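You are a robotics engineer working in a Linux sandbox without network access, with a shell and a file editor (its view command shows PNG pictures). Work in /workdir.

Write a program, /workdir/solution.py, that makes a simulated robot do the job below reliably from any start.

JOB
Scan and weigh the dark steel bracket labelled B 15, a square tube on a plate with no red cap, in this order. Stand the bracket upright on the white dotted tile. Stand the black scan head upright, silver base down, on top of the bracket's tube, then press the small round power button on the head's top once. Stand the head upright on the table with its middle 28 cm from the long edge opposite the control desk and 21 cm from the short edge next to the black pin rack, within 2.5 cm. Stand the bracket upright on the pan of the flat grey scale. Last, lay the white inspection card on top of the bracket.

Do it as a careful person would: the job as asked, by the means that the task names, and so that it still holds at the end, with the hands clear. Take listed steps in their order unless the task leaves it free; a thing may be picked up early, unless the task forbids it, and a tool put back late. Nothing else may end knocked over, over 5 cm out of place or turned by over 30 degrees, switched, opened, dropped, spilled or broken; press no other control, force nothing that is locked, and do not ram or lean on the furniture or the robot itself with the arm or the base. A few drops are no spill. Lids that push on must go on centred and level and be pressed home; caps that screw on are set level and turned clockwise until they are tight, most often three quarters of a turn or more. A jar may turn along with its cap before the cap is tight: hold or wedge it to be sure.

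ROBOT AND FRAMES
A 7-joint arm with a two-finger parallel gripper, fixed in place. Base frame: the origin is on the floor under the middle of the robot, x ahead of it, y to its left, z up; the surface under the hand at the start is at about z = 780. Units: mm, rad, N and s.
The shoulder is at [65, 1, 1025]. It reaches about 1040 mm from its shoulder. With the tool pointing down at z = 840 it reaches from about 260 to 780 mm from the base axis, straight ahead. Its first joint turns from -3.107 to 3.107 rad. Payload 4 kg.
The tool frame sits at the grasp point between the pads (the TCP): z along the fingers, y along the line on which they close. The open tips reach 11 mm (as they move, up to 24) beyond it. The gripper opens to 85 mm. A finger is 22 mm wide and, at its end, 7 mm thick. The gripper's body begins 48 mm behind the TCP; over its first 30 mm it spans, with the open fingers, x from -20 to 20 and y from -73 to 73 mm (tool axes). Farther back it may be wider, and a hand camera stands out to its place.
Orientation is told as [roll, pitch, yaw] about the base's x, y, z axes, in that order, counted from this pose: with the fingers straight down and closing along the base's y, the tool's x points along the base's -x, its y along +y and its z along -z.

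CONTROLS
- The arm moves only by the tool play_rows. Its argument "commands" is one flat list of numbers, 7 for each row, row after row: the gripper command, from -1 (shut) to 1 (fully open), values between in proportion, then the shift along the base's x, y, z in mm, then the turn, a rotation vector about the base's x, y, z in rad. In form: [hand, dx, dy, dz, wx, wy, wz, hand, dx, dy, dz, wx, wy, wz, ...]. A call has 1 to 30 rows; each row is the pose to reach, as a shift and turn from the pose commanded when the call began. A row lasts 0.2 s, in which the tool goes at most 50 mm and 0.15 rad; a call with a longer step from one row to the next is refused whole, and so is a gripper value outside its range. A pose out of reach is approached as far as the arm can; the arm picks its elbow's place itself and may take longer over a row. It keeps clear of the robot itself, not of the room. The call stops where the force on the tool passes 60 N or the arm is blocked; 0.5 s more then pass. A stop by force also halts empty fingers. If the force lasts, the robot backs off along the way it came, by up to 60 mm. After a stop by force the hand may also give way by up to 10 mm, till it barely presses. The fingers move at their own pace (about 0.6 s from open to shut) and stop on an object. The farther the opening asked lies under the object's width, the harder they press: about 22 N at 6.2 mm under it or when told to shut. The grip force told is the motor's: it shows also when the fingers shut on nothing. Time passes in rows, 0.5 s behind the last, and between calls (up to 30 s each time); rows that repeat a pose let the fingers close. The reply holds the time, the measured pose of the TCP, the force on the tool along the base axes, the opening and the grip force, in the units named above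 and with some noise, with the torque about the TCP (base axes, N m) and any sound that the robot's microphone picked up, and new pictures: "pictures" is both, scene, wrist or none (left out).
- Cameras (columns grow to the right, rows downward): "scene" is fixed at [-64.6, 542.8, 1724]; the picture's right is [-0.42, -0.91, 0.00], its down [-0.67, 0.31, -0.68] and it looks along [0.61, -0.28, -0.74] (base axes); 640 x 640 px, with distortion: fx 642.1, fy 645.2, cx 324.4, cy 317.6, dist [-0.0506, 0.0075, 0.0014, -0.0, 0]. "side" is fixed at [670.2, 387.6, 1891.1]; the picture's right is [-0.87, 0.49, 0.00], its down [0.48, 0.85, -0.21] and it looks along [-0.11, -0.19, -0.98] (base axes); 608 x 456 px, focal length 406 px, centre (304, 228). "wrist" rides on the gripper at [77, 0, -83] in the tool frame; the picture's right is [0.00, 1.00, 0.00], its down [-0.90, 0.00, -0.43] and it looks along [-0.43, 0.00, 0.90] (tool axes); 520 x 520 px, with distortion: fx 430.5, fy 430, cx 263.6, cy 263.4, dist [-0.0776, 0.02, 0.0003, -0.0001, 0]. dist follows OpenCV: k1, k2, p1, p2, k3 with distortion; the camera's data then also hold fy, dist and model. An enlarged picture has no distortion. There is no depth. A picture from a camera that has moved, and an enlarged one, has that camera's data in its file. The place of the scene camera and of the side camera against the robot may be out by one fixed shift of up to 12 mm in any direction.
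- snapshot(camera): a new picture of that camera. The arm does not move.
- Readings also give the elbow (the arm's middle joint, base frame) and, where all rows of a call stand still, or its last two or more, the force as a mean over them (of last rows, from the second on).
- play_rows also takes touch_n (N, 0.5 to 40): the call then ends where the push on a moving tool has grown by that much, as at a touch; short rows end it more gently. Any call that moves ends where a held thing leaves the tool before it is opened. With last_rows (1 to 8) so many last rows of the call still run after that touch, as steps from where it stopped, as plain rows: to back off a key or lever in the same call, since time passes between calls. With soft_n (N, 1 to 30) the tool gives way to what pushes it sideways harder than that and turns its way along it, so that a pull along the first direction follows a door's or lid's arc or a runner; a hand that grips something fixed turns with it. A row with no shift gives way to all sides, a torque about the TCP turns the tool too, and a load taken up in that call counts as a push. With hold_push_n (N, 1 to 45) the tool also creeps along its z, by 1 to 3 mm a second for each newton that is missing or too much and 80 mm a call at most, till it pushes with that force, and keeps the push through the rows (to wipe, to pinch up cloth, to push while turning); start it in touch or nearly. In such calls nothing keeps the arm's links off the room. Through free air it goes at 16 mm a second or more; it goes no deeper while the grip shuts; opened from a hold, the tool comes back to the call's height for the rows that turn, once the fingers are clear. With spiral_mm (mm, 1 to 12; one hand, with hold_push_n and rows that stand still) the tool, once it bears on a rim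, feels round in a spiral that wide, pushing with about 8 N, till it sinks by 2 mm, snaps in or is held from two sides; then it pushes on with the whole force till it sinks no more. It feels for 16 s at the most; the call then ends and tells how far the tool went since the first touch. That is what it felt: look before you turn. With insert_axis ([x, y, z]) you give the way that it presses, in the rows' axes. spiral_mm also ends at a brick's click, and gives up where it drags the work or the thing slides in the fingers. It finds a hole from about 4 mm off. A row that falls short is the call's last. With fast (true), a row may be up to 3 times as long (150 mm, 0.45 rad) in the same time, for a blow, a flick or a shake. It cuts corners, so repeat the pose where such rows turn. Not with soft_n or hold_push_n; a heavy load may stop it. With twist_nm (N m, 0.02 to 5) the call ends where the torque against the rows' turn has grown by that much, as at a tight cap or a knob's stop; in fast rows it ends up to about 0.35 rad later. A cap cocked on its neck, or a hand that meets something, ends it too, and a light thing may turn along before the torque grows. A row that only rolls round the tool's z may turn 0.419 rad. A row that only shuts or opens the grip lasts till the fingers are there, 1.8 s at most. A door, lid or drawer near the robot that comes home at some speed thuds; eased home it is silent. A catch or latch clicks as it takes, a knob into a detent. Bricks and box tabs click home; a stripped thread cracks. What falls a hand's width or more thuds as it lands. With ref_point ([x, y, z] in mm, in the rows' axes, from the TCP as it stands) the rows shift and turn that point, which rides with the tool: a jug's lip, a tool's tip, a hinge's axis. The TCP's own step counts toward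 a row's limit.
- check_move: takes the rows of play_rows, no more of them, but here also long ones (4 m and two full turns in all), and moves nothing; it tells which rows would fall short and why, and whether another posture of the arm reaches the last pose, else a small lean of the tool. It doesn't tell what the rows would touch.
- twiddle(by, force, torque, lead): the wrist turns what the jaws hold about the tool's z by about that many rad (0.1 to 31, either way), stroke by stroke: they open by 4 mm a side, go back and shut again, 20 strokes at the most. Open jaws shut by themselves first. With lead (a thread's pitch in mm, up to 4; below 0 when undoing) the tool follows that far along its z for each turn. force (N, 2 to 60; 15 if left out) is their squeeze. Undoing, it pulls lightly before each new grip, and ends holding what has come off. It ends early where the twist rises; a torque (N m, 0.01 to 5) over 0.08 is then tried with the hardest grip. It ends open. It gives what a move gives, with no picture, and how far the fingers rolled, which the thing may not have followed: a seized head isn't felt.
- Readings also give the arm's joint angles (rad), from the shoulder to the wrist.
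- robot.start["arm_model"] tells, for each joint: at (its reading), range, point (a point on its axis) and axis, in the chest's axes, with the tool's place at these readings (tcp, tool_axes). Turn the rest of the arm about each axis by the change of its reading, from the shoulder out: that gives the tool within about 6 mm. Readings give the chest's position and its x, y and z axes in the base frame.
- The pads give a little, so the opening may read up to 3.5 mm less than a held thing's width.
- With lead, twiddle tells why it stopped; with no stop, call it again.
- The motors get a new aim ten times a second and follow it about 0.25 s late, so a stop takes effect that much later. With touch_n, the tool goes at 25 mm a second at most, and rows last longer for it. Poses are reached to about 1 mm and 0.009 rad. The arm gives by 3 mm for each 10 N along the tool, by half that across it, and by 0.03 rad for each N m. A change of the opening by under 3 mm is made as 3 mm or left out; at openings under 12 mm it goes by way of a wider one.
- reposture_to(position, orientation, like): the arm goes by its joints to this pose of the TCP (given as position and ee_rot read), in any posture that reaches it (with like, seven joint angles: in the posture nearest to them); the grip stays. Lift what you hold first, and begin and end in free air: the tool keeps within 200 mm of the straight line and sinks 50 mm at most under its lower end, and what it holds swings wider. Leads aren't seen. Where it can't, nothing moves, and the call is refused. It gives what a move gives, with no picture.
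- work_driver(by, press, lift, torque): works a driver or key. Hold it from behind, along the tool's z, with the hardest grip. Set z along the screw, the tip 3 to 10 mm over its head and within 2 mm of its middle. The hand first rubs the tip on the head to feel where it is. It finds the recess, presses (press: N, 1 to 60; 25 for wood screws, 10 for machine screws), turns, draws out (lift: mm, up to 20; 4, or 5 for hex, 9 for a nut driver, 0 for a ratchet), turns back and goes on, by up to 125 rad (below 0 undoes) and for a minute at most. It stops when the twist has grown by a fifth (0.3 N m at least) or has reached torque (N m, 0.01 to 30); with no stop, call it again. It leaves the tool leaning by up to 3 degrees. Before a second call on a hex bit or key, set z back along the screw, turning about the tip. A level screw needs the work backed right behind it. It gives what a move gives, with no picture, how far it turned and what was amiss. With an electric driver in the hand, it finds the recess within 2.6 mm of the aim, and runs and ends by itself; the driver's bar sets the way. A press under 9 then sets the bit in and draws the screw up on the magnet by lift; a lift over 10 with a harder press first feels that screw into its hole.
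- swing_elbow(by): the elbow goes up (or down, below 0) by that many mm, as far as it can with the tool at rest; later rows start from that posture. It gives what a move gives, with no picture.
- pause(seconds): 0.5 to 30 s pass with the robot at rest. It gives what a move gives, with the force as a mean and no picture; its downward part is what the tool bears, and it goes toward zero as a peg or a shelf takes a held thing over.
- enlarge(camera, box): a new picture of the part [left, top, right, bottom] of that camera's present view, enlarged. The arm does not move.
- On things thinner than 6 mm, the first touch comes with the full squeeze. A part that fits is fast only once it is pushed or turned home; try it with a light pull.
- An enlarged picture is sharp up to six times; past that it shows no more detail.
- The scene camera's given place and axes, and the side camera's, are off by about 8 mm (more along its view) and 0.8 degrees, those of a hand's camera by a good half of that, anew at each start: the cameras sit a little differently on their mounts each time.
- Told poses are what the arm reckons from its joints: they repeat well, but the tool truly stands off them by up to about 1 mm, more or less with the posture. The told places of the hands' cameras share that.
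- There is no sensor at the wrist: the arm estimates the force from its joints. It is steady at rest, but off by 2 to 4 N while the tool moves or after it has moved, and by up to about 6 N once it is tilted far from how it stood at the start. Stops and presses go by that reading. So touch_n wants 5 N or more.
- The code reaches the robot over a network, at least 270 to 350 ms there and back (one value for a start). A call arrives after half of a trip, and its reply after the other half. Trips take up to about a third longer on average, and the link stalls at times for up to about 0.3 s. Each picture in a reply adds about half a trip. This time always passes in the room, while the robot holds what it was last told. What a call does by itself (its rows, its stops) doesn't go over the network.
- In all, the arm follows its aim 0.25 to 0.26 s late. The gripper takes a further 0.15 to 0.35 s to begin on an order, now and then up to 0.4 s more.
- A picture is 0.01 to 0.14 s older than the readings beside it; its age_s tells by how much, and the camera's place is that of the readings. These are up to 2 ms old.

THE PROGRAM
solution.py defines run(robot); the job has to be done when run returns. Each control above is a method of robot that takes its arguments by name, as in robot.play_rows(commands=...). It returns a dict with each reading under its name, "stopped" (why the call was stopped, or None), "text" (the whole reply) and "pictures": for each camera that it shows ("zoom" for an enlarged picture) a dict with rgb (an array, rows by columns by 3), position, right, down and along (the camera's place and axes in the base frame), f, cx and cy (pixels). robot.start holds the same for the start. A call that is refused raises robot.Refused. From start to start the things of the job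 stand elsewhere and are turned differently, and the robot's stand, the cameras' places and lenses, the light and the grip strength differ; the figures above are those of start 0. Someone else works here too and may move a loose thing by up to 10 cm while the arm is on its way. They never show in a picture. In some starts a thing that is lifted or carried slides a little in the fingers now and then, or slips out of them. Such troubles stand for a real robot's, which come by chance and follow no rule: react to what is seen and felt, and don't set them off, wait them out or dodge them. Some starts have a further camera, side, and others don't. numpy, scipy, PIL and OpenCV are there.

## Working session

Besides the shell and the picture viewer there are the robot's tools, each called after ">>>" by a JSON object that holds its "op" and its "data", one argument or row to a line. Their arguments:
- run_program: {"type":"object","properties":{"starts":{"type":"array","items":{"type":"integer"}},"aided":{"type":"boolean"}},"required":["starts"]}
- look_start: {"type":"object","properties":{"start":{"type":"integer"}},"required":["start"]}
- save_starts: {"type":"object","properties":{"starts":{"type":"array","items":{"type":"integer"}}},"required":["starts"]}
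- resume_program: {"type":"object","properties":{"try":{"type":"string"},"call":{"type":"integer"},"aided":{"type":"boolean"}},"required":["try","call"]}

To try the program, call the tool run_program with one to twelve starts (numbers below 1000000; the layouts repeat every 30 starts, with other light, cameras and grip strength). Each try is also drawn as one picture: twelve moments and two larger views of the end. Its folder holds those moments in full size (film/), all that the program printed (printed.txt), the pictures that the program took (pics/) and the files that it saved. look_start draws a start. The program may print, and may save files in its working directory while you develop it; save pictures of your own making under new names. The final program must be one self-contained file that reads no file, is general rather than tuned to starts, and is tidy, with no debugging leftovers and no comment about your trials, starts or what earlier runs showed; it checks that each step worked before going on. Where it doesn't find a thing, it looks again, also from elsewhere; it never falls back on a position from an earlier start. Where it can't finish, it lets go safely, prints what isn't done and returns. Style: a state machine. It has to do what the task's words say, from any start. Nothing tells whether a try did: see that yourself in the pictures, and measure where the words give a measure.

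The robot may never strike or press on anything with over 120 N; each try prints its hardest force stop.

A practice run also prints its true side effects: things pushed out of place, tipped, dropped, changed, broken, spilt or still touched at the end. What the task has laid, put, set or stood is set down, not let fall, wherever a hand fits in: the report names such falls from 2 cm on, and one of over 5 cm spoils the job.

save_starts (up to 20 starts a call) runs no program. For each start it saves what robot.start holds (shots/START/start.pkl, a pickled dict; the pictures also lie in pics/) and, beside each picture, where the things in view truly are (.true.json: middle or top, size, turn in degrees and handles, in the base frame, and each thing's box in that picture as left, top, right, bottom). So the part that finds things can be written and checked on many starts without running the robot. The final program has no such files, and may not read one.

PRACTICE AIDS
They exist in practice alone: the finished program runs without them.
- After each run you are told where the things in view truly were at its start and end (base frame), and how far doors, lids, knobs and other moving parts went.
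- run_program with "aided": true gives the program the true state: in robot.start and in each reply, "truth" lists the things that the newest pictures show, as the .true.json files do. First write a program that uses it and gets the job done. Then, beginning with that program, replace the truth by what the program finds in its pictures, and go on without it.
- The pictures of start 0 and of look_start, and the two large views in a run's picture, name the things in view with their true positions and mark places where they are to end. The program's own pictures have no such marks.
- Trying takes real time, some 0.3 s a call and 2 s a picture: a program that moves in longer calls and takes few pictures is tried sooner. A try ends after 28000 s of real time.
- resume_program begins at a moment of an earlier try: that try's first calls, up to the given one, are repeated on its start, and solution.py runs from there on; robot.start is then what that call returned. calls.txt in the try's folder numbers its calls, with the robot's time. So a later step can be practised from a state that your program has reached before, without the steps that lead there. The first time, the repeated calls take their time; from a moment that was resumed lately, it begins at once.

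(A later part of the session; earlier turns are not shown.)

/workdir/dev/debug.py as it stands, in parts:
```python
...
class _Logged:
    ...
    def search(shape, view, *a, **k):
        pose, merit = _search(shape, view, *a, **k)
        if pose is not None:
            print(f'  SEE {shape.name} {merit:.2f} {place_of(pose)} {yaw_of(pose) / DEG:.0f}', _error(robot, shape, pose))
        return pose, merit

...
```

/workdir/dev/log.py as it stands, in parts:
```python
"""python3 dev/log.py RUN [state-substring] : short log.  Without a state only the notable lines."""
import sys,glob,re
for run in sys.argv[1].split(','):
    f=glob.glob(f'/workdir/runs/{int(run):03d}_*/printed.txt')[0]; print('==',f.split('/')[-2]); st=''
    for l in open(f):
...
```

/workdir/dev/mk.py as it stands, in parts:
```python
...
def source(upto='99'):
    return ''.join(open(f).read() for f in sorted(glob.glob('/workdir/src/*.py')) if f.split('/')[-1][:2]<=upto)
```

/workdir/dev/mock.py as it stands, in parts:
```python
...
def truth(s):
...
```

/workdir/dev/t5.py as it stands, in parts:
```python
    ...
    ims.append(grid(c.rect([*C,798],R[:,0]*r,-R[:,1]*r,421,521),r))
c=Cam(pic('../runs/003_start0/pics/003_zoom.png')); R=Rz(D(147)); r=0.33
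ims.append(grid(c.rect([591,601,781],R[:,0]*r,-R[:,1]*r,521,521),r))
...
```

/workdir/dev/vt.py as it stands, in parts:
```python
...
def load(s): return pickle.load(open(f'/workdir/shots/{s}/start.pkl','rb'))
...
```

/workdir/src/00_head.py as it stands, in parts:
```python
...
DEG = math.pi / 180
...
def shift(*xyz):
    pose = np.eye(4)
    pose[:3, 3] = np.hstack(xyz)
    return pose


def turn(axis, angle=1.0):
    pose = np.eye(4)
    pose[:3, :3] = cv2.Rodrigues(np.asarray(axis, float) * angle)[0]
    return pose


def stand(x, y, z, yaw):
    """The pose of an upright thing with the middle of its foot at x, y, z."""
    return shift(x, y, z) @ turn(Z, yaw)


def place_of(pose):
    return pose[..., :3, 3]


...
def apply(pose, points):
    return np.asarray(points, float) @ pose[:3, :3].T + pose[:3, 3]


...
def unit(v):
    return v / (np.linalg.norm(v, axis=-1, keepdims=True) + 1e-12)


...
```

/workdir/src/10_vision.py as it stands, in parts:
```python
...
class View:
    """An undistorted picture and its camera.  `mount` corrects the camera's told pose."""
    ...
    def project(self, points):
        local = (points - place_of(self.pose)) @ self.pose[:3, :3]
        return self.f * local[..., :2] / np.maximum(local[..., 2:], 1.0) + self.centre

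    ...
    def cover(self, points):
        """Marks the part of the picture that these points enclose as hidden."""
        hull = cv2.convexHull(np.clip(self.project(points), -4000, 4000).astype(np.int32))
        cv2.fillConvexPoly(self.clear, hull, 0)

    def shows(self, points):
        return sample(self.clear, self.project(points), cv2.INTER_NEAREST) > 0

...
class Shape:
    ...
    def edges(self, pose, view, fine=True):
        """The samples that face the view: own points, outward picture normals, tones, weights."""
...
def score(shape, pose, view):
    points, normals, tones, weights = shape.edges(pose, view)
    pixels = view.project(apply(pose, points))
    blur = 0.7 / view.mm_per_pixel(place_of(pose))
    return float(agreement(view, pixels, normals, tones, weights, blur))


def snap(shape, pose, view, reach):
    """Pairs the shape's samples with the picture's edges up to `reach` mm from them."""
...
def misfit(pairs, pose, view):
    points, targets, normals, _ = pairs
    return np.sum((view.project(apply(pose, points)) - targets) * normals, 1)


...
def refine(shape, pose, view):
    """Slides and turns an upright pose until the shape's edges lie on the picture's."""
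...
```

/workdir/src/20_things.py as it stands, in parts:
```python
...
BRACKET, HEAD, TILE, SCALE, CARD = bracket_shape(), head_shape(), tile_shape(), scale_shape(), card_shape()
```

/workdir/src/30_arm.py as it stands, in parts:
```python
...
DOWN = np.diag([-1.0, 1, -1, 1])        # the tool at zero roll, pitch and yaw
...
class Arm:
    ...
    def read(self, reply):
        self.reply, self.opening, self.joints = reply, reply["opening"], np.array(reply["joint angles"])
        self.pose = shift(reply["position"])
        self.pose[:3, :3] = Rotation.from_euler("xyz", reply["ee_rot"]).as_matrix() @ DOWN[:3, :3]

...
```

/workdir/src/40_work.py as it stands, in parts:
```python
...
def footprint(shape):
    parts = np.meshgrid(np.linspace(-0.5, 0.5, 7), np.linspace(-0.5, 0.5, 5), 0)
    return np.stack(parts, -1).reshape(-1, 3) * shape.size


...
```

```bash
cd /workdir; python3 - <<'E'
import re
s=open('dev/log.py').read()
s=s.replace("""for run in sys.argv[1].split(','):
    f=glob.glob(f'/workdir/runs/{int(run):03d}_*/printed.txt')[0]; print(""","""files=[]
for run in sys.argv[1].split(','):
    n,_,s=run.partition(':')
    files+=sorted(glob.glob(f'/workdir/runs/{int(n):03d}_start{s or "*"}/printed.txt'))
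for f in files:
    print(""")
open('dev/log.py','w').write(s)
E
python3 dev/log.py 12 | cut -c1-200 | head -90
```

```text
== 012_start0
  MOUNT [1.3 0.1 6.7] [ 0.4 -0.2 -0.6] level 778.0404666786608 err [-0.3 -0.4 -2. ] -0.1
  TABLE [ 221.7 -276.7  778. ] -0.08814728355288569 [ 220. -280.  780.]
Could not stand the bracket on the tile: the bracket is not between the fingers.
bracket_to_tile   SEE bracket 0.65 [378.  437.3 794. ] 149 err [-13.    6.3  -2. ] -179.6
Could not stand the bracket on the tile: the bracket stands off its place.
bracket_to_tile   SEE tile 0.21 [391.9 426.3 778. ] 92 err [-0.1 -2.7 -2. ] -90.1
bracket_to_tile   SEE tile 0.26 [385.5 422.2 778. ] -30 err [-6.5 -6.8 -2. ] 147.7
bracket_to_tile   SEE tile 0.32 [ 927.6 -371.5  778. ] -180 err [ 535.6 -800.5   -2. ] -1.9
bracket_to_tile   SEE tile 0.26 [ 943.6 -346.5  778. ] -90 err [ 551.6 -775.5   -2. ] 87.7
bracket_to_tile   SEE tile 0.32 [768.5 -55.2 778. ] 0 err [ 376.5 -484.2   -2. ] 178.0
bracket_to_tile   SEE tile 0.29 [658.8   4.6 778. ] -180 err [ 266.8 -424.4   -2. ] -2.0
bracket_to_tile   SEE tile 0.12 [281.6 131.6 778. ] 90 err [-110.4 -297.4   -2. ] -91.6
bracket_to_tile   SEE tile 0.17 [667.4 274.6 778. ] -89 err [ 275.4 -154.4   -2. ] 89.3
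bracket_to_tile   SEE tile 0.17 [733.9 314.1 778. ] -90 err [ 341.9 -114.9   -2. ] 88.1
bracket_to_tile   SEE tile 0.29 [388.5 422.4 778. ] 60 err [-3.5 -6.6 -2. ] -121.8
bracket_to_tile   SEE tile 0.27 [588.2 615.3 778. ] -122 err [196.2 186.3  -2. ] 55.6
bracket_to_tile   SEE tile 0.18 [667.2 432.1 778. ] 91 err [275.2   3.1  -2. ] -91.4
bracket_to_tile   SEE tile 0.17 [274.7 884.6 778. ] -90 err [-117.3  455.6   -2. ] 88.4
bracket_to_tile   SEE tile 0.22 [535.2 812.9 778. ] 0 err [143.2 383.9  -2. ] 178.4
bracket_to_tile   SEE tile 0.13 [807.1 650.  778. ] 1 err [415.1 221.   -2. ] 178.5
bracket_to_tile   SEE tile 0.11 [281.9 -32.6 778. ] -180 err [-110.1 -461.6   -2. ] -1.6
bracket_to_tile   SEE tile 0.26 [688.9 -40.4 778. ] -90 err [ 296.9 -469.4   -2. ] 88.3
bracket_to_tile   SEE tile 0.25 [651.2   1.2 778. ] -91 err [ 259.2 -427.8   -2. ] 86.6
bracket_to_tile   SEE tile 0.20 [ 280.4 -233.9  778. ] -89 err [-111.6 -662.9   -2. ] 88.6
bracket_to_tile   SEE tile 0.14 [ 677.5 -230.8  778. ] -90 err [ 285.5 -659.8   -2. ] 87.8
bracket_to_tile   SEE tile 0.20 [ 882.9 -229.7  778. ] -90 err [ 490.9 -658.7   -2. ] 88.3
Could not stand the bracket on the tile: the tile is nowhere to be seen.
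bracket_to_tile   SEE tile 0.25 [389.2 421.8 778. ] -120 err [-2.8 -7.2 -2. ] 57.5
bracket_to_tile   SEE tile 0.25 [391. 429. 778.] -178 err [-1.  0. -2.] -0.1
bracket_to_tile   SEE tile 0.32 [ 927.8 -370.4  778. ] 179 err [ 535.8 -799.4   -2. ] -3.4
bracket_to_tile   SEE tile 0.26 [ 945.1 -438.3  778. ] -90 err [ 553.1 -867.3   -2. ] 87.8
bracket_to_tile   SEE tile 0.33 [769.6 -56.1 778. ] -179 err [ 377.6 -485.1   -2. ] -1.4
bracket_to_tile   SEE tile 0.27 [659.   22.5 778. ] 0 err [ 267.  -406.5   -2. ] 178.0
bracket_to_tile   SEE tile 0.12 [281.5 131.7 778. ] 90 err [-110.5 -297.3   -2. ] -91.6
bracket_to_tile   SEE tile 0.17 [667.2 274.4 778. ] -89 err [ 275.2 -154.6   -2. ] 89.2
bracket_to_tile   SEE tile 0.17 [733.8 313.9 778. ] -90 err [ 341.8 -115.1   -2. ] 87.9
bracket_to_tile   SEE tile 0.28 [388.6 422.3 778. ] 59 err [-3.4 -6.7 -2. ] -122.8
bracket_to_tile   SEE tile 0.27 [588.  615.3 778. ] -122 err [196.  186.3  -2. ] 55.9
bracket_to_tile   SEE tile 0.18 [667.3 431.8 778. ] 91 err [275.3   2.8  -2. ] -91.4
bracket_to_tile   SEE tile 0.16 [274.7 862.1 778. ] 0 err [-117.3  433.1   -2. ] 178.4
bracket_to_tile   SEE tile 0.22 [535. 813. 778.] 0 err [143. 384.  -2.] 178.5
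bracket_to_tile   SEE tile 0.13 [807.1 649.8 778. ] 0 err [415.1 220.8  -2. ] 178.4
bracket_to_tile   SEE tile 0.11 [282.5 -32.2 778. ] -179 err [-109.5 -461.2   -2. ] -1.5
bracket_to_tile   SEE tile 0.26 [689.2 -41.1 778. ] -90 err [ 297.2 -470.1   -2. ] 88.4
bracket_to_tile   SEE tile 0.24 [651.3   1.3 778. ] -92 err [ 259.3 -427.7   -2. ] 86.4
bracket_to_tile   SEE tile 0.20 [ 280.3 -233.9  778. ] -90 err [-111.7 -662.9   -2. ] 88.4
bracket_to_tile   SEE tile 0.13 [ 677.3 -230.8  778. ] -90 err [ 285.3 -659.8   -2. ] 87.9
bracket_to_tile   SEE tile 0.20 [ 882.8 -229.6  778. ] -90 err [ 490.8 -658.6   -2. ] 88.1
Could not stand the bracket on the tile: the tile is nowhere to be seen.
bracket_to_tile   SEE tile 0.25 [389.  421.8 778. ] -121 err [-3.  -7.2 -2. ] 57.5
bracket_to_tile   SEE tile 0.24 [391.1 428.6 778. ] 2 err [-0.9 -0.4 -2. ] -180.0
bracket_to_tile   SEE tile 0.32 [ 928.  -371.7  778. ] -179 err [ 536.  -800.7   -2. ] -1.3
bracket_to_tile   SEE tile 0.26 [ 945.  -413.5  778. ] -90 err [ 553.  -842.5   -2. ] 87.9
bracket_to_tile   SEE tile 0.33 [769.4 -56.7 778. ] -180 err [ 377.4 -485.7   -2. ] -1.6
bracket_to_tile   SEE tile 0.27 [658.9  22.6 778. ] 0 err [ 266.9 -406.4   -2. ] 178.1
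bracket_to_tile   SEE tile 0.12 [281.3 131.5 778. ] 91 err [-110.7 -297.5   -2. ] -91.5
bracket_to_tile   SEE tile 0.17 [666.9 274.6 778. ] -89 err [ 274.9 -154.4   -2. ] 89.3
bracket_to_tile   SEE tile 0.18 [733.9 313.9 778. ] -90 err [ 341.9 -115.1   -2. ] 88.0
bracket_to_tile   SEE tile 0.29 [388.4 422.6 778. ] 60 err [-3.6 -6.4 -2. ] -122.3
bracket_to_tile   SEE tile 0.28 [588.  615.5 778. ] -122 err [196.  186.5  -2. ] 55.9
bracket_to_tile   SEE tile 0.18 [667.3 432.1 778. ] 91 err [275.3   3.1  -2. ] -91.4
bracket_to_tile   SEE tile 0.15 [275.  862.3 778. ] 0 err [-117.   433.3   -2. ] 178.4
bracket_to_tile   SEE tile 0.21 [535.4 812.8 778. ] 90 err [143.4 383.8  -2. ] -91.5
bracket_to_tile   SEE tile 0.13 [807.  649.8 778. ] 0 err [415.  220.8  -2. ] 178.5
bracket_to_tile   SEE tile 0.12 [281.7 -31.8 778. ] -180 err [-110.3 -460.8   -2. ] -1.7
bracket_to_tile   SEE tile 0.26 [689.1 -41.3 778. ] -90 err [ 297.1 -470.3   -2. ] 88.2
bracket_to_tile   SEE tile 0.24 [651.1   1.1 778. ] -92 err [ 259.1 -427.9   -2. ] 86.3
bracket_to_tile   SEE tile 0.20 [ 280.1 -233.6  778. ] -89 err [-111.9 -662.6   -2. ] 88.5
bracket_to_tile   SEE tile 0.16 [ 665.9 -227.8  778. ] -89 err [ 273.9 -656.8   -2. ] 89.0
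bracket_to_tile   SEE tile 0.20 [ 882.8 -229.4  778. ] -90 err [ 490.8 -658.4   -2. ] 88.4
Could not stand the bracket on the tile: the tile is nowhere to be seen.
bracket_to_tile   SEE tile 0.24 [389.2 422.  778. ] -120 err [-2.8 -7.  -2. ] 57.6
bracket_to_tile   SEE tile 0.24 [391.  428.6 778. ] -178 err [-1.  -0.4 -2. ] 0.2
bracket_to_tile   SEE tile 0.32 [ 927.9 -371.5  778. ] -180 err [ 535.9 -800.5   -2. ] -1.6
bracket_to_tile   SEE tile 0.27 [ 944.8 -346.2  778. ] 180 err [ 552.8 -775.2   -2. ] -2.1
bracket_to_tile   SEE tile 0.33 [769.5 -56.2 778. ] 1 err [ 377.5 -485.2   -2. ] 178.8
bracket_to_tile   SEE tile 0.27 [659.   22.9 778. ] -90 err [ 267.  -406.1   -2. ] 87.9
bracket_to_tile   SEE tile 0.12 [281.3 131.7 778. ] 91 err [-110.7 -297.3   -2. ] -91.4
bracket_to_tile   SEE tile 0.16 [667.  274.4 778. ] -89 err [ 275.  -154.6   -2. ] 88.8
bracket_to_tile   SEE tile 0.17 [733.9 314.1 778. ] -90 err [ 341.9 -114.9   -2. ] 87.9
bracket_to_tile   SEE tile 0.30 [388.7 422.5 778. ] 60 err [-3.3 -6.5 -2. ] -122.4
bracket_to_tile   SEE tile 0.26 [587.9 615.1 778. ] -122 err [195.9 186.1  -2. ] 55.9
bracket_to_tile   SEE tile 0.18 [667.2 432.3 778. ] 91 err [275.2   3.3  -2. ] -91.5
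bracket_to_tile   SEE tile 0.16 [274.9 862.5 778. ] 0 err [-117.1  433.5   -2. ] 178.5
bracket_to_tile   SEE tile 0.21 [535.3 813.2 778. ] 90 err [143.3 384.2  -2. ] -91.6
bracket_to_tile   SEE tile 0.13 [807.  649.9 778. ] 0 err [415.  220.9  -2. ] 178.5
bracket_to_tile   SEE tile 0.12 [282.3 -31.8 778. ] 180 err [-109.7 -460.8   -2. ] -2.1
bracket_to_tile   SEE tile 0.26 [688.8 -40.9 778. ] -90 err [ 296.8 -469.9   -2. ] 88.2
bracket_to_tile   SEE tile 0.21 [650.2  11.1 778. ] 0 err [ 258.2 -417.9   -2. ] 178.1Exception ignored on flushing sys.stdout:
BrokenPipeError: [Errno 32] Broken pipe
```

```bash
cd /workdir; python3 dev/log.py 12:0 'calib|bracket_to' | head -60; python3 dev/log.py 12:1 'calib' | head -40
```

```text
== 012_start0
STATE calibrate cpu 9
 PLAN 0.1 [0.91] None cpu 0.1
 17 40s play 12 p[453.5, 392.9, 1027.1] F[0.4, 0.3, 0.2] op 85.3 0.0
 SEE tile 0.91 [392. 429.7 780. ] -179 err [-0.  0.7 0. ] -0.5
 PLAN 0.0 [-0.79] None cpu 0.1
 19 46s play 21 p[431.4, 438.1, 925.2] F[0.8, 0.5, 0.0] op 85.3 0.0
 SEE tile 0.73 [390.9 428.4 780. ] -179 err [-1.1 -0.6 0. ] -0.7
 PLAN 0.0 [0.91] None cpu 0.1
 21 51s play 21 p[366.0, 442.7, 928.1] F[2.5, -0.2, -1.0] op 85.3 0.1
 SEE tile 0.60 [392.4 429.3 780. ] -178 err [0.4 0.3 0. ] -0.4
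 PLAN 0.0 [2.61] None cpu 0.1
 23 57s play 22 p[385.4, 484.3, 962.6] F[-0.1, -0.1, -2.1] op 85.3 0.1
 SEE tile 0.87 [390.7 428. 780. ] -179 err [-1.3 -1.  0. ] -0.5
 MOUNT [1.3 0.1 6.7] [ 0.4 -0.2 -0.6] level 778.0404666786608 err [-0.3 -0.4 -2. ] -0.1
STATE bracket_to_tile cpu 10
 PLAN 0.3 [0.91] None cpu 0.1
 32 82s play 26 p[409.5, 443.1, 1044.4] F[0.2, 0.3, -0.8] op 85.3 0.1
 33 84s play 2 p[409.3, 452.0, 1044.1] F[1.7, -1.8, -0.1] op 85.3 0.1
 SEE tile 0.93 [392.2 429. 778. ] -178 err [ 0.2 0. -2. ] 0.0
 PLAN 0.4 [(0.0, 59.5, 0), 0.0, 0] None cpu 0.6
 35 89s play 17 p[350.3, 50.8, 1086.7] F[-0.5, 0.7, -3.9] op 85.3 0.1
 SEE bracket 0.63 [358.4 52.8 778. ] -12 err [-0.6 1.8 -2. ] 0.3
 37 92s play 9 p[350.1, 54.7, 945.5] F[-0.9, 1.2, 2.0] op 85.3 0.1
 SEE bracket 0.62 [358.5 51.8 778. ] -11 err [-0.5 0.8 -2. ] 0.6
 39 95s play 8 p[350.1, 53.1, 875.9] F[-0.4, 0.4, -0.1] op 85.3 0.0  [bracket (312.0, -28.0, 815.0, -31.0, 0)]
 40 99s play 13 {'touch_n': 10} p[349.8, 53.9, 826.3] F[0.9, 1.2, -0.6] op 85.3 0.1
 41 101s play 4 p[349.7, 53.8, 826.1] F[0.9, 1.2, -0.6] op 0.0 15.9
Could not stand the bracket on the tile: the bracket is not between the fingers.
 42 104s play 4 p[349.7, 53.8, 826.1] F[1.0, 1.1, -0.5] op 85.3 0.2
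 43 108s play 17 p[350.2, 54.2, 1026.0] F[-0.4, 1.0, -1.8] op 85.3 0.0
STATE bracket_to_tile cpu 11
 PLAN 0.3 [0.91] None cpu 0.1
 44 112s play 17 p[410.1, 453.0, 1043.7] F[-1.2, -0.7, -1.8] op 85.3 0.0
 SEE tile 0.92 [392.3 429. 778. ] -178 err [ 0.3 -0. -2. ] 0.0
 PLAN 0.4 [(0.0, 59.5, 0), 0.0, 0] None cpu 0.6
 46 117s play 17 p[349.7, 53.4, 1086.8] F[1.6, 0.8, -1.3] op 85.3 0.1
 SEE bracket 0.78 [311.2 -27.7 778. ] -31 err [-0.8 0.3 -2. ] 0.1
 PLAN 0.5 [(0.4, 55.5, 0), 0.0, 0] None cpu 0.7
 48 124s play 24 p[361.6, -57.3, 1077.3] F[-0.7, 0.4, -1.6] op 85.3 0.0
 SEE bracket 0.75 [314.8 -29.8 778. ] -31 err [ 2.8 -1.8 -2. ] 0.3
 50 128s play 9 p[333.5, -41.7, 942.0] F[0.8, -0.5, -1.4] op 85.3 0.0
 SEE bracket 0.65 [312.9 -29.6 778. ] -30 err [ 0.9 -1.6 -2. ] 0.8
 52 131s play 8 p[316.5, -31.5, 873.8] F[0.8, -0.5, -1.0] op 85.3 0.1
 53 134s play 13 {'touch_n': 10} p[305.5, -25.2, 825.9] F[0.6, -0.2, -0.2] op 85.3 0.2
 54 136s play 4 p[305.9, -25.1, 826.4] F[1.6, -0.8, 0.6] op 55.9 22.1
 55 138s play 7 p[304.9, -25.3, 844.0] F[-0.4, 2.4, -8.0] op 55.9 21.2  [bracket (311.0, -29.0, 832.0, -31.0, 0)]
 56 144s play 26 p[384.9, 433.2, 859.5] F[0.9, -0.4, -5.9] op 55.9 21.7  [bracket (391.0, 430.0, 848.0, -31.0, 0)]
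 57 147s play 13 {'touch_n': 8} p[384.7, 433.8, 842.1] F[0.6, -0.6, -1.1] op 55.9 21.4 ['touch
 58 150s play 4 p[384.7, 433.7, 842.0] F[0.4, -1.0, 0.5] op 85.3 0.1
 59 152s play 9 p[397.0, 426.3, 895.7] F[-1.4, 1.5, -1.6] op 85.3 0.2
 60 155s play 10 p[434.1, 404.1, 1054.4] F[0.1, 0.5, -2.4] op 85.3 0.0
 SEE bracket 0.65 [378. 437.3 794. ] 149 err [-13.  6.3 -2. ] -179.6
Could not stand the bracket on the tile: the bracket stands off its place.
 62 157s play 4 p[434.1, 404.1, 1054.3] F[0.2, 0.7, -2.4] op 85.3 0.1
 63 161s play 17 p[442.9, 339.5, 1243.8] F[-0.9, 2.0, -2.6] op 85.3 0.1
STATE bracket_to_tile cpu 14
 PLAN 1.1 [-1.09] None cpu 0.1
 64 164s play 11 p[410.3, 394.9, 1042.9] F[-0.9, 0.0, 2.8] op 85.3 0.1
 SEE tile 0.21 [391.9 426.3 778. ] 92 err [-0.1 -2.7 -2. ] -90.1
== 012_start1
STATE calibrate cpu 9
 PLAN 0.1 [0.1] None cpu 0.1
 17 40s play 7 p[594.8, -18.3, 1027.1] F[-0.2, 0.1, 2.1] op 85.2 0.0
 SEE tile 0.89 [579.  51.3 780. ] -163 err [3. 3.3 0. ] -0.4
 PLAN 0.0 [-1.6] None cpu 0.0
 19 45s play 21 p[612.5, 29.6, 924.7] F[2.1, -2.2, 1.5] op 85.2 0.1
 SEE tile 0.85 [575.8 46.2 780. ] -164 err [-0.2 -1.8 0. ] -0.6
 PLAN 0.0 [0.1] None cpu 0.0
 21 51s play 21 p[570.3, 79.7, 928.8] F[0.4, -1.0, 2.9] op 85.2 0.0
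 SEE tile 0.87 [578.1 48.6 780. ] -164 err [2.1 0.6 0. ] -0.5
 PLAN 0.0 [1.8] None cpu 0.1
 23 57s play 21 p[614.3, 93.9, 962.1] F[0.7, -1.1, 1.3] op 85.2 0.0
 SEE tile 0.73 [572.7 49.9 780. ] -163 err [-3.3 1.9 0. ] -0.2
Could not calibrate the hand's camera: the views of the tile don't agree.
 25 60s play 4 p[614.2, 93.8, 962.0] F[0.7, -1.1, 1.2] op 85.2 0.0
 26 64s play 17 p[595.6, 119.4, 1159.6] F[0.7, -2.7, 1.2] op 85.2 0.1
STATE calibrate cpu 9
 PLAN 0.2 [0.1] None cpu 0.1
 27 69s play 22 p[594.8, -18.5, 1027.7] F[1.0, -0.1, 2.8] op 85.2 0.1
 SEE tile 0.89 [578.9 51. 780. ] -163 err [2.9 3. 0. ] -0.4
 PLAN 0.0 [-1.6] None cpu 0.0
 29 75s play 22 p[612.4, 29.6, 923.5] F[2.3, -1.4, 2.9] op 85.2 0.1
 SEE tile 0.84 [575.7 46.3 780. ] -164 err [-0.3 -1.7 0. ] -0.5
 PLAN 0.0 [0.1] None cpu 0.0
 31 81s play 21 p[570.5, 79.7, 928.7] F[1.6, -1.1, 1.5] op 85.2 0.1
 SEE tile 0.86 [578.2 48.5 780. ] -164 err [2.2 0.5 0. ] -0.5
 PLAN 0.0 [1.8] None cpu 0.0
 33 87s play 22 p[614.2, 94.3, 962.9] F[-0.5, 0.4, 0.1] op 85.2 0.0
 SEE tile 0.73 [572.8 49.9 780. ] -163 err [-3.2 1.9 0. ] -0.4
Could not calibrate the hand's camera: the views of the tile don't agree.
 35 90s play 4 p[614.2, 94.3, 962.8] F[-0.5, 0.1, 0.0] op 85.2 0.1
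 36 94s play 17 p[595.0, 121.1, 1160.3] F[0.6, -1.2, -0.7] op 85.2 0.1
STATE calibrate cpu 10
 PLAN 0.2 [0.1] None cpu 0.1
 37 99s play 22 p[594.9, -18.8, 1026.9] F[1.9, -0.9, 1.2] op 85.2 0.0
 SEE tile 0.89 [578.9 51.1 780. ] -163 err [2.9 3.1 0. ] -0.3
 PLAN 0.0 [-1.6] None cpu 0.1
 39 105s play 22 p[612.5, 29.8, 924.0] F[0.9, -2.4, 3.3] op 85.2 0.0
 SEE tile 0.83 [575.8 46.4 780. ] -163 err [-0.2 -1.6 0. ] -0.4Traceback (most recent call last):
  File "/workdir/dev/log.py", line 16, in <module>
    print(l[:220].replace('   . ',' ').replace('  ',' '))
    ~~~~~^^^^^^^^^^^^^^^^^^^^^^^^^^^^^^^^^^^^^^^^^^^^^^^^
BrokenPipeError: [Errno 32] Broken pipe
```

```bash
cd /workdir; cat dev/mk.py; ls runs/012_start1/pics | head -30; python3 - <<'E'
import pickle
s=pickle.load(open('runs/012_start1/shots.pkl','rb'))
for x in s[:14]: print(x[:5], list(x[5]))
print(s[-1][5])
E
cat runs/012_start1/pics/$(ls runs/012_start1/pics | grep json | tail -1)
```

```text
import glob
def source(upto='99'):
    return ''.join(open(f).read() for f in sorted(glob.glob('/workdir/src/*.py')) if f.split('/')[-1][:2]<=upto)
000_scene.json
000_scene.png
000_side.json
000_side.png
000_wrist.json
000_wrist.png
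001_scene.json
001_scene.png
005_wrist.json
005_wrist.png
006_scene.json
006_scene.png
008_wrist.json
008_wrist.png
010_scene.json
010_scene.png
013_wrist.json
013_wrist.png
014_scene.json
014_scene.png
016_wrist.json
016_wrist.png
017_scene.json
017_scene.png
020_wrist.json
020_wrist.png
022_wrist.json
022_wrist.png
025_wrist.json
025_wrist.png
('scene', [np.float64(-50.9), np.float64(610.5), np.float64(1673.2)], 0.11, 'survey', {'position': [348.7, 141.5, 1158.2], 'ee_rot': [0.0, 0.0, -0.002], 'opening': 85.2}) ['welded bracket', 'calibration tile', 'black scan head', 'parts scale pan', 'index card']
('wrist', [np.float64(779.1), np.float64(-29.6), np.float64(1223.4)], 0.05, 'survey', {'position': [738.7, -61.1, 1121.5], 'ee_rot': [0.196, 0.311, -2.807], 'opening': 85.2}) ['welded bracket', 'calibration tile', 'black scan head', 'parts scale pan', 'index card']
('scene', [np.float64(-50.9), np.float64(610.5), np.float64(1673.2)], 0.06, 'survey', {'position': [738.7, -61.1, 1121.5], 'ee_rot': [0.196, 0.311, -2.807], 'opening': 85.2}) ['welded bracket', 'calibration tile', 'black scan head', 'parts scale pan', 'index card']
('wrist', [np.float64(505.2), np.float64(81.7), np.float64(1143.4)], 0.027, 'survey', {'position': [417.8, 65.6, 1072.3], 'ee_rot': [0.003, -0.153, -2.96], 'opening': 85.2}) ['welded bracket', 'calibration tile', 'black scan head', 'parts scale pan', 'index card']
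('scene', [np.float64(-50.9), np.float64(610.5), np.float64(1673.2)], 0.071, 'survey', {'position': [417.8, 65.6, 1072.3], 'ee_rot': [0.003, -0.153, -2.96], 'opening': 85.2}) ['welded bracket', 'calibration tile', 'black scan head', 'parts scale pan', 'index card']
('wrist', [np.float64(742.1), np.float64(263.0), np.float64(1140.9)], 0.052, 'survey', {'position': [687.2, 241.8, 1043.6], 'ee_rot': [0.0, 0.199, -2.775], 'opening': 85.2}) ['welded bracket', 'calibration tile', 'black scan head', 'parts scale pan', 'index card']
('scene', [np.float64(-50.9), np.float64(610.5), np.float64(1673.2)], 0.059, 'survey', {'position': [687.2, 241.8, 1043.6], 'ee_rot': [0.0, 0.199, -2.775], 'opening': 85.2}) ['welded bracket', 'calibration tile', 'black scan head', 'parts scale pan', 'index card']
('wrist', [np.float64(669.9), np.float64(467.5), np.float64(1131.3)], 0.045, 'survey', {'position': [633.0, 439.5, 1027.3], 'ee_rot': [-0.004, 0.33, -2.485], 'opening': 85.2}) ['welded bracket', 'calibration tile', 'black scan head', 'parts scale pan', 'index card']
('scene', [np.float64(-50.9), np.float64(610.5), np.float64(1673.2)], 0.069, 'survey', {'position': [633.0, 439.5, 1027.3], 'ee_rot': [-0.004, 0.33, -2.485], 'opening': 85.2}) ['welded bracket', 'calibration tile', 'black scan head', 'parts scale pan', 'index card']
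('wrist', [np.float64(720.7), np.float64(56.1), np.float64(1123.7)], 0.049, 'survey', {'position': [637.0, 48.3, 1047.0], 'ee_rot': [0.003, -0.085, -3.053], 'opening': 85.2}) ['welded bracket', 'calibration tile', 'black scan head', 'parts scale pan', 'index card']
('wrist', [np.float64(683.1), np.float64(-10.3), np.float64(1098.2)], 0.054, 'calibrate', {'position': [594.8, -18.3, 1027.1], 'ee_rot': [0.002, -0.15, -3.054], 'opening': 85.2}) ['welded bracket', 'calibration tile', 'black scan head', 'parts scale pan', 'index card']
('wrist', [np.float64(610.3), np.float64(-59.1), np.float64(995.4)], 0.029, 'calibrate', {'position': [612.5, 29.6, 924.7], 'ee_rot': [0.003, -0.153, 1.539], 'opening': 85.2}) ['welded bracket', 'calibration tile', 'black scan head', 'parts scale pan', 'index card']
('wrist', [np.float64(658.7), np.float64(87.7), np.float64(999.5)], 0.023, 'calibrate', {'position': [570.3, 79.7, 928.8], 'ee_rot': [-0.009, -0.154, -3.042], 'opening': 85.2}) ['welded bracket', 'calibration tile', 'black scan head', 'parts scale pan', 'index card']
('wrist', [np.float64(594.6), np.float64(179.9), np.float64(1033.6)], 0.048, 'calibrate', {'position': [614.3, 93.9, 962.1], 'ee_rot': [0.002, -0.145, -1.347], 'opening': 85.2}) ['welded bracket', 'calibration tile', 'black scan head', 'parts scale pan', 'index card']
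{'welded bracket': {'name': 'welded bracket', 'centre': [344.0, 61.0, 815.0], 'size': [108.0, 88.0, 70.0], 'yaw': -143.0, 'tilt': 0, 'foot_top_z': [780.0, 850.0]}, 'calibration tile': {'name': 'calibration tile', 'centre': [576.0, 48.0, 788.0], 'size': [100.0, 100.0, 16.0], 'yaw': -163.0, 'tilt': 0, 'foot_top_z': [780.0, 796.0]}, 'black scan head': {'name': 'black scan head', 'centre': [788.0, -83.0, 868.0], 'size': [163.0, 108.0, 177.0], 'yaw': -90.0, 'tilt': 0, 'foot_top_z': [780.0, 957.0]}, 'parts scale pan': {'name': 'parts scale pan', 'top': [700.0, 242.0, 798.0], 'size': [146.0, 140.0], 'yaw': 180.0}, 'index card': {'name': 'index card', 'centre': [664.0, 489.0, 781.0], 'size': [127.0, 76.0, 2.0], 'yaw': 32.0, 'tilt': 0, 'foot_top_z': [780.0, 782.0]}}
{"position": [594.9, 180.5, 1034.3], "right": [0.976, 0.2176, -0.0025], "down": [0.1819, -0.8099, 0.5576], "along": [0.1193, -0.5447, -0.8301], "f": 430.5, "cx": 263.6, "cy": 263.4, "fy": 430.0, "dist": [-0.0776, 0.02, 0.0003, -0.0001, 0], "model": "radial", "age_s": 0.037}
```

```bash
cd /workdir; cat > dev/data.py <<'E'
"""Loads the pictures of runs with their truth."""
import sys,glob,pickle,json,time; sys.path.insert(0,'/workdir/dev')
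from mk import source
exec(source('40'))
np.set_printoptions(precision=2,suppress=True,linewidth=200)
cv2.setNumThreads(1)
NAMES={'welded bracket':BRACKET,'black scan head':HEAD,'calibration tile':TILE,'parts scale pan':SCALE,'index card':CARD}
def pic(f):
    d=json.load(open(f[:-4]+'.json')); d['rgb']=cv2.imread(f)[:,:,::-1].copy(); return d
def tpose(t):
    sh=NAMES[t['name']]; c=t.get('centre',t.get('top'))
    return stand(c[0],c[1]+(18 if sh is SCALE else 0),t['foot_top_z'][0] if 'foot_top_z' in t else 780,t['yaw']*DEG)
def shots(folder):
    """(file, camera, state, last, truth poses, raw truth)"""
    if not folder.startswith('/'): folder=glob.glob(f'/workdir/runs/{int(folder.split(":")[0]):03d}_start{folder.split(":")[1]}')[0]
    S=pickle.load(open(folder+'/shots.pkl','rb'))
    files=[f for f in sorted(glob.glob(folder+'/pics/*.png')) if not f.split('/')[-1].startswith('000_') and f[-9:]!='_zoom.png' and __import__('os').path.exists(f[:-4]+'.json')]
    out=[]; i=0
    for s in S:
        for j in range(i,len(files)):
            d=json.load(open(files[j][:-4]+'.json'))
            if files[j].endswith(s[0]+'.png') and np.allclose(d['position'],s[1],atol=0.06):
                out.append((files[j],s[0],s[3],s[4],{NAMES[k]:tpose(t) for k,t in s[5].items()},s[5])); i=j+1; break
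    return out
def wview(shot,mount=np.eye(4)):
    view=View(pic(shot[0]),mount); last=shot[3]
    if shot[1]=='wrist':
        pose=shift(last['position']); pose[:3,:3]=Rotation.from_euler('xyz',last['ee_rot']).as_matrix()@DOWN[:3,:3]
        half=last['opening']/2
        for side in (-1,1):
            view.cover(apply(pose,[(x,side*y,z) for x in (-14,14) for y,z in ((half-3,24),(half+11,24),(half-12,-45),(75,-45))]))
    return view
def draw(im,shape,pose,view,col=(0,0,255),k=1):
    p,n,t,w=shape.edges(pose,view)
    for (u,v) in view.project(apply(pose,p)): cv2.circle(im,(int((u+.5)*k),int((v+.5)*k)),1,col,-1)
E
cat > dev/c1.py <<'E'
exec(open('/workdir/dev/data.py').read())
for run in sys.argv[1:]:
    S=[s for s in shots(run) if s[2]=='calibrate'][:4]
    tile=S[0][4][TILE]; views=[]
    for s in S:
        view=wview(s); pose,m=search(TILE,view,780,place_of(tile)[:2]-40,place_of(tile)[:2]+40)
        views.append((view,snap(TILE,pose,view,2.0))); print(m,len(views[-1][1][0]),np.median(np.abs(misfit(views[-1][1],pose,view))))
    def unpack(values): return shift(values[:3]) @ turn(values[3:6]), shift(values[6:9]) @ tile @ turn(Z, values[9])
    def errors(values):
        mount, pose = unpack(values)
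        for view, _ in views: view.pose = view.told @ mount
        return np.hstack([misfit(pairs, pose, view) for view, pairs in views]+ [values[:3] / 5, values[3:6] / 0.01])
    values=np.zeros(10)
    for _ in range(3):
        values = least_squares(errors, values, loss="soft_l1", f_scale=0.5, x_scale="jac").x
        left = np.median(np.abs(errors(values)))
        print(values[:3],values[3:6]/DEG,values[6:9],left,[np.median(np.abs(misfit(p,unpack(values)[1],v))).round(2) for v,p in views])
        views = [(view, snap(TILE, unpack(values)[1], view, 1.5)) for view, _ in views]
    ims=[]
    for v,p in views:
        pose=unpack(values)[1]; c=v.project(apply(pose,[0,0,16])).astype(int)
        im=cv2.resize(v.rgb[:,:,::-1],None,fx=2,fy=2,interpolation=cv2.INTER_CUBIC); draw(im,TILE,pose,v,k=2)
        im=cv2.copyMakeBorder(im,300,300,300,300,0); ims.append(im[2*c[1]:2*c[1]+600,2*c[0]:2*c[0]+600])
    cv2.imwrite(f'v/cal_{run.replace(":","_")}.png',np.vstack([np.hstack(ims[:2]),np.hstack(ims[2:])]))
E
export OMP_NUM_THREADS=1 OPENBLAS_NUM_THREADS=1; python3 dev/c1.py 12:0 12:1
```

```text
0.9175569498982821 222 0.8432735386786221
0.7330497621228116 198 1.1702728481080775
0.6003153578800567 191 1.214637157486464
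0.8702241660585075 224 0.7542553464665077
[ 0.59 -1.44  8.58] [ 0.38 -0.01 -0.55] [-0.33 -0.39 -4.63] 0.7722512246963268 [np.float64(0.78), np.float64(0.96), np.float64(0.63), np.float64(0.75)]
[1.3  0.22 6.45] [ 0.38 -0.17 -0.54] [-0.32 -0.45 -1.62] 0.6312642578657521 [np.float64(0.59), np.float64(0.91), np.float64(0.59), np.float64(0.68)]
[1.46 0.2  6.63] [ 0.4  -0.21 -0.54] [-0.33 -0.47 -1.81] 0.6159538262039508 [np.float64(0.46), np.float64(0.94), np.float64(0.53), np.float64(0.75)]
0.8954392725950667 219 0.8430333881665989
0.8479720137153705 212 0.8885852546082376
0.8693345207888286 224 1.210529722630453
0.7310241497504415 194 0.7531030607587477
[-1.36 -2.92  8.28] [-0.45  0.57  0.09] [-0.38  0.27 -3.92] 0.7633195602127638 [np.float64(0.85), np.float64(0.88), np.float64(0.95), np.float64(0.47)]
[-1.23 -2.15  7.34] [-0.42  0.54  0.08] [-0.38  0.25 -2.72] 0.7344256806416639 [np.float64(0.84), np.float64(0.91), np.float64(0.89), np.float64(0.54)]
[-1.13 -1.65  6.64] [-0.42  0.52  0.06] [-0.37  0.24 -1.87] 0.7162016335110888 [np.float64(0.81), np.float64(0.91), np.float64(0.92), np.float64(0.47)]
```

View /workdir/v/cal_12_1.png

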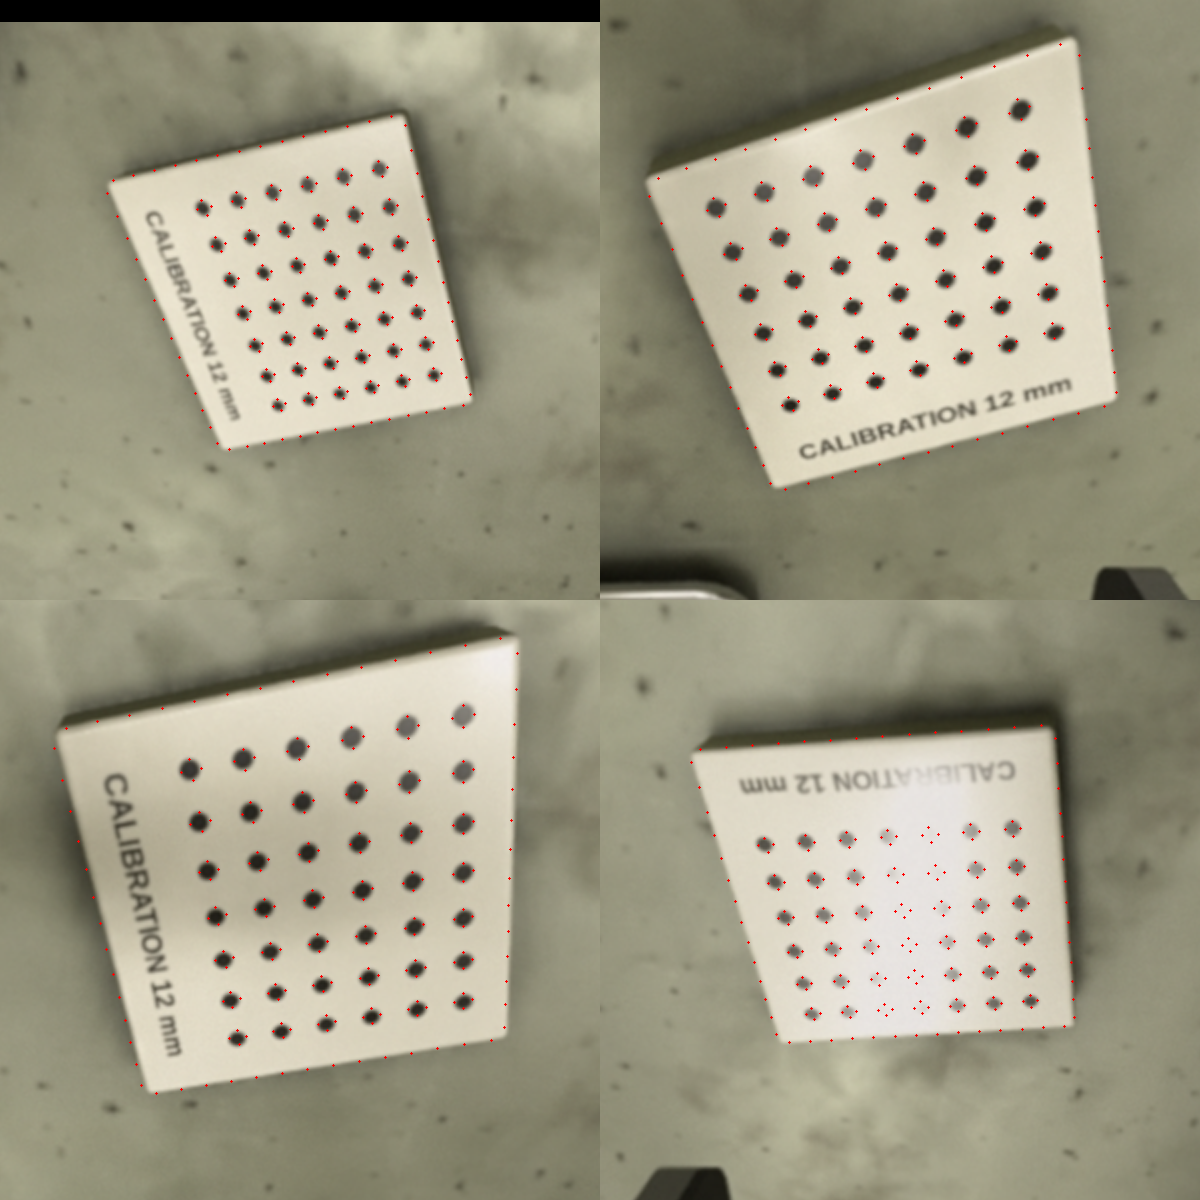

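```bash
cd /workdir; export OMP_NUM_THREADS=1 OPENBLAS_NUM_THREADS=1; grep "SEE card" runs/012_start27/printed.txt | head -8; cat > dev/c2.py <<'E'
exec(open('/workdir/dev/data.py').read())
ims=[]
for run in ['12:27']:
    for s in shots(run):
        if CARD in s[4] and s[1]=='wrist':
            v=wview(s)
            if v.shows(apply(s[4][CARD],[[0,0,0]]))[0] and len(ims)<4 and all(np.linalg.norm(place_of(v.pose)-p)>20 for p,_ in ims):
                im=v.rgb[:,:,::-1].copy(); draw(im,CARD,s[4][CARD],v); ims.append((place_of(v.pose),im)); print(s[0],score(CARD,refine(CARD,s[4][CARD],v),v))
cv2.imwrite('v/a.png',np.hstack([i for _,i in ims]))
E
python3 dev/c2.py
```

```text
  SEE card 0.95 [569.  633.4 780. ] 126 err [9.  0.4 0. ] -0.6
  SEE card 0.47 [563.9 637.8 780. ] 127 err [3.9 4.8 0. ] 0.2
  SEE card 0.95 [569.  633.3 780. ] 126 err [9.  0.3 0. ] -0.7
  SEE card 0.48 [562.3 627.6 780. ] -53 err [ 2.3 -5.4  0. ] 0.1
  SEE card 0.36 [312.2 376.2 780. ] 90 err [-247.8 -256.8    0. ] -37.0
  SEE card 0.49 [526.2 191.4 780. ] -88 err [ -33.8 -441.6    0. ] -35.3
  SEE card 0.47 [535.  200.5 798. ] 2 err [ -25.  -432.5   18. ] 54.6
  SEE card 0.42 [747.7 226.9 780. ] 90 err [ 187.7 -406.1    0. ] -37.0
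/workdir/runs/012_start27/pics/015_wrist.png 0.47207887446246716
/workdir/runs/012_start27/pics/020_wrist.png 0.48462356454273836
/workdir/runs/012_start27/pics/033_wrist.png 0.5245290464844261
/workdir/runs/012_start27/pics/041_wrist.png 0.4944936984328519
```

View /workdir/v/a.png

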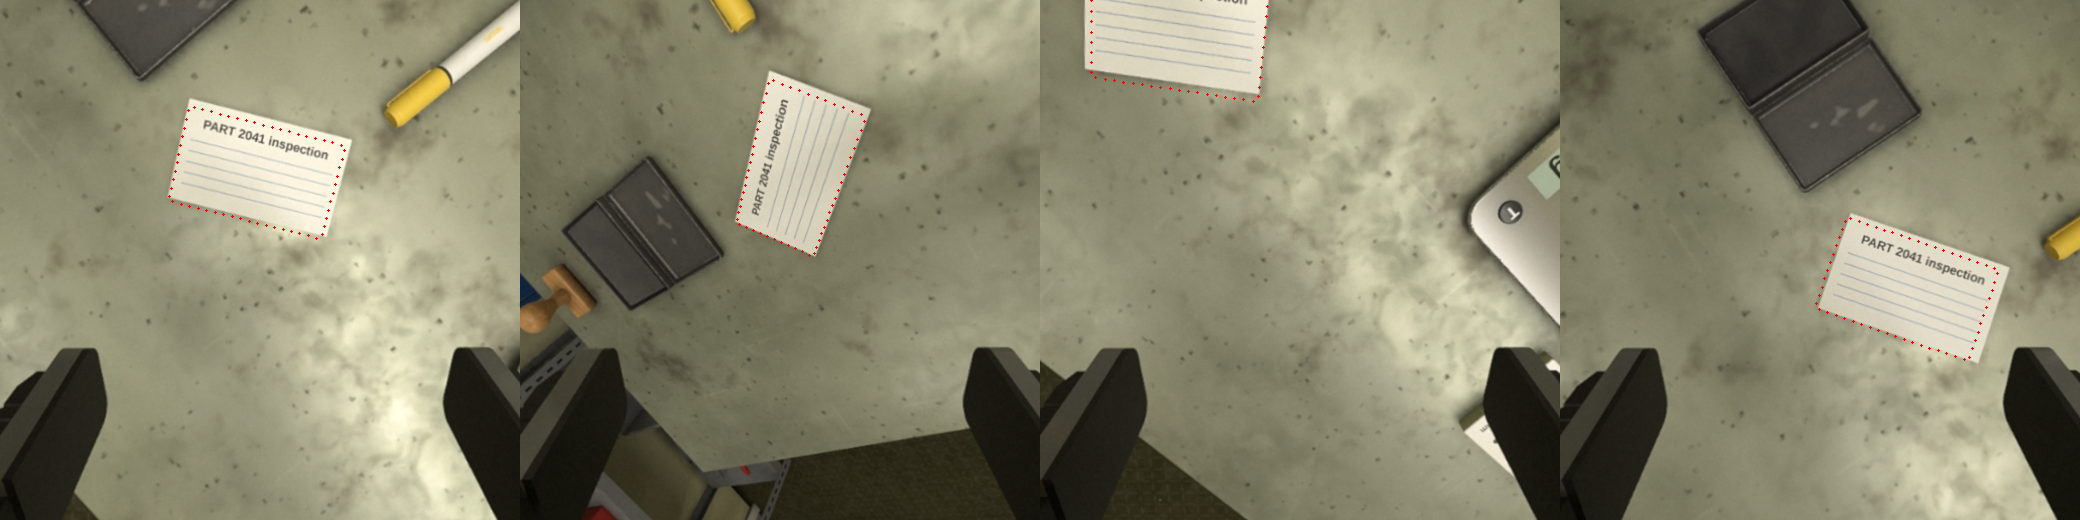

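```bash
cd /workdir; export OMP_NUM_THREADS=1 OPENBLAS_NUM_THREADS=1; cat > dev/c3.py <<'E'
exec(open('/workdir/dev/data.py').read())
for run in sys.argv[1:]:
    n=0
    for s in shots(run):
        if s[1]!='wrist': continue
        v=wview(s)
        for sh in (CARD,TILE):
            if sh in s[4] and v.shows(apply(s[4][sh],footprint(sh))).all() and n<10:
                T=s[4][sh]; ray=unit(place_of(T)-place_of(v.pose))
                r=[(score(sh,refine(sh,shift(ray*d)@T,v),v),d) for d in range(-40,41,3)]
                print(run,s[0][-13:],sh.name,[t['size'] for t in s[5].values() if NAMES[t['name']] is sh],'dist %.0f'%np.linalg.norm(place_of(T)-place_of(v.pose)),'best %.2f %d'%max(r), v.f); n+=1
E
python3 dev/c3.py 12:27 12:0
```

```text
12:27 005_wrist.png tile [[100.0, 100.0, 16.0]] dist 533 best 0.92 -19 430.5
12:27 012_wrist.png tile [[100.0, 100.0, 16.0]] dist 413 best 0.96 -16 430.5
12:27 015_wrist.png card [[127.0, 76.0, 2.0]] dist 353 best 0.86 -13 430.5
12:27 020_wrist.png card [[127.0, 76.0, 2.0]] dist 354 best 0.97 -13 430.5
12:27 025_wrist.png tile [[100.0, 100.0, 16.0]] dist 371 best 0.95 -13 430.5
12:27 028_wrist.png tile [[100.0, 100.0, 16.0]] dist 418 best 0.94 -19 430.5
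12:27 068_wrist.png card [[127.0, 76.0, 2.0]] dist 352 best 0.86 -13 430.5
12:27 071_wrist.png card [[127.0, 76.0, 2.0]] dist 354 best 0.97 -13 430.5
12:27 076_wrist.png tile [[100.0, 100.0, 16.0]] dist 371 best 0.95 -10 430.5
12:27 079_wrist.png tile [[100.0, 100.0, 16.0]] dist 418 best 0.93 -19 430.5
12:0 016_wrist.png card [[127.0, 76.0, 2.0]] dist 354 best 0.90 -7 430.5
12:0 019_wrist.png tile [[100.0, 100.0, 16.0]] dist 357 best 0.91 -7 430.5
12:0 022_wrist.png tile [[100.0, 100.0, 16.0]] dist 340 best 0.91 -7 430.5
12:0 025_wrist.png tile [[100.0, 100.0, 16.0]] dist 245 best 0.90 -4 430.5
12:0 028_wrist.png tile [[100.0, 100.0, 16.0]] dist 236 best 0.80 -4 430.5
12:0 031_wrist.png tile [[100.0, 100.0, 16.0]] dist 285 best 0.93 -4 430.5
12:0 045_wrist.png tile [[100.0, 100.0, 16.0]] dist 357 best 0.93 -4 430.5
12:0 060_wrist.png tile [[100.0, 100.0, 16.0]] dist 358 best 0.93 -4 430.5
12:0 081_wrist.png tile [[100.0, 100.0, 16.0]] dist 365 best 0.25 -7 430.5
12:0 086_wrist.png tile [[100.0, 100.0, 16.0]] dist 358 best 0.22 -7 430.5
```

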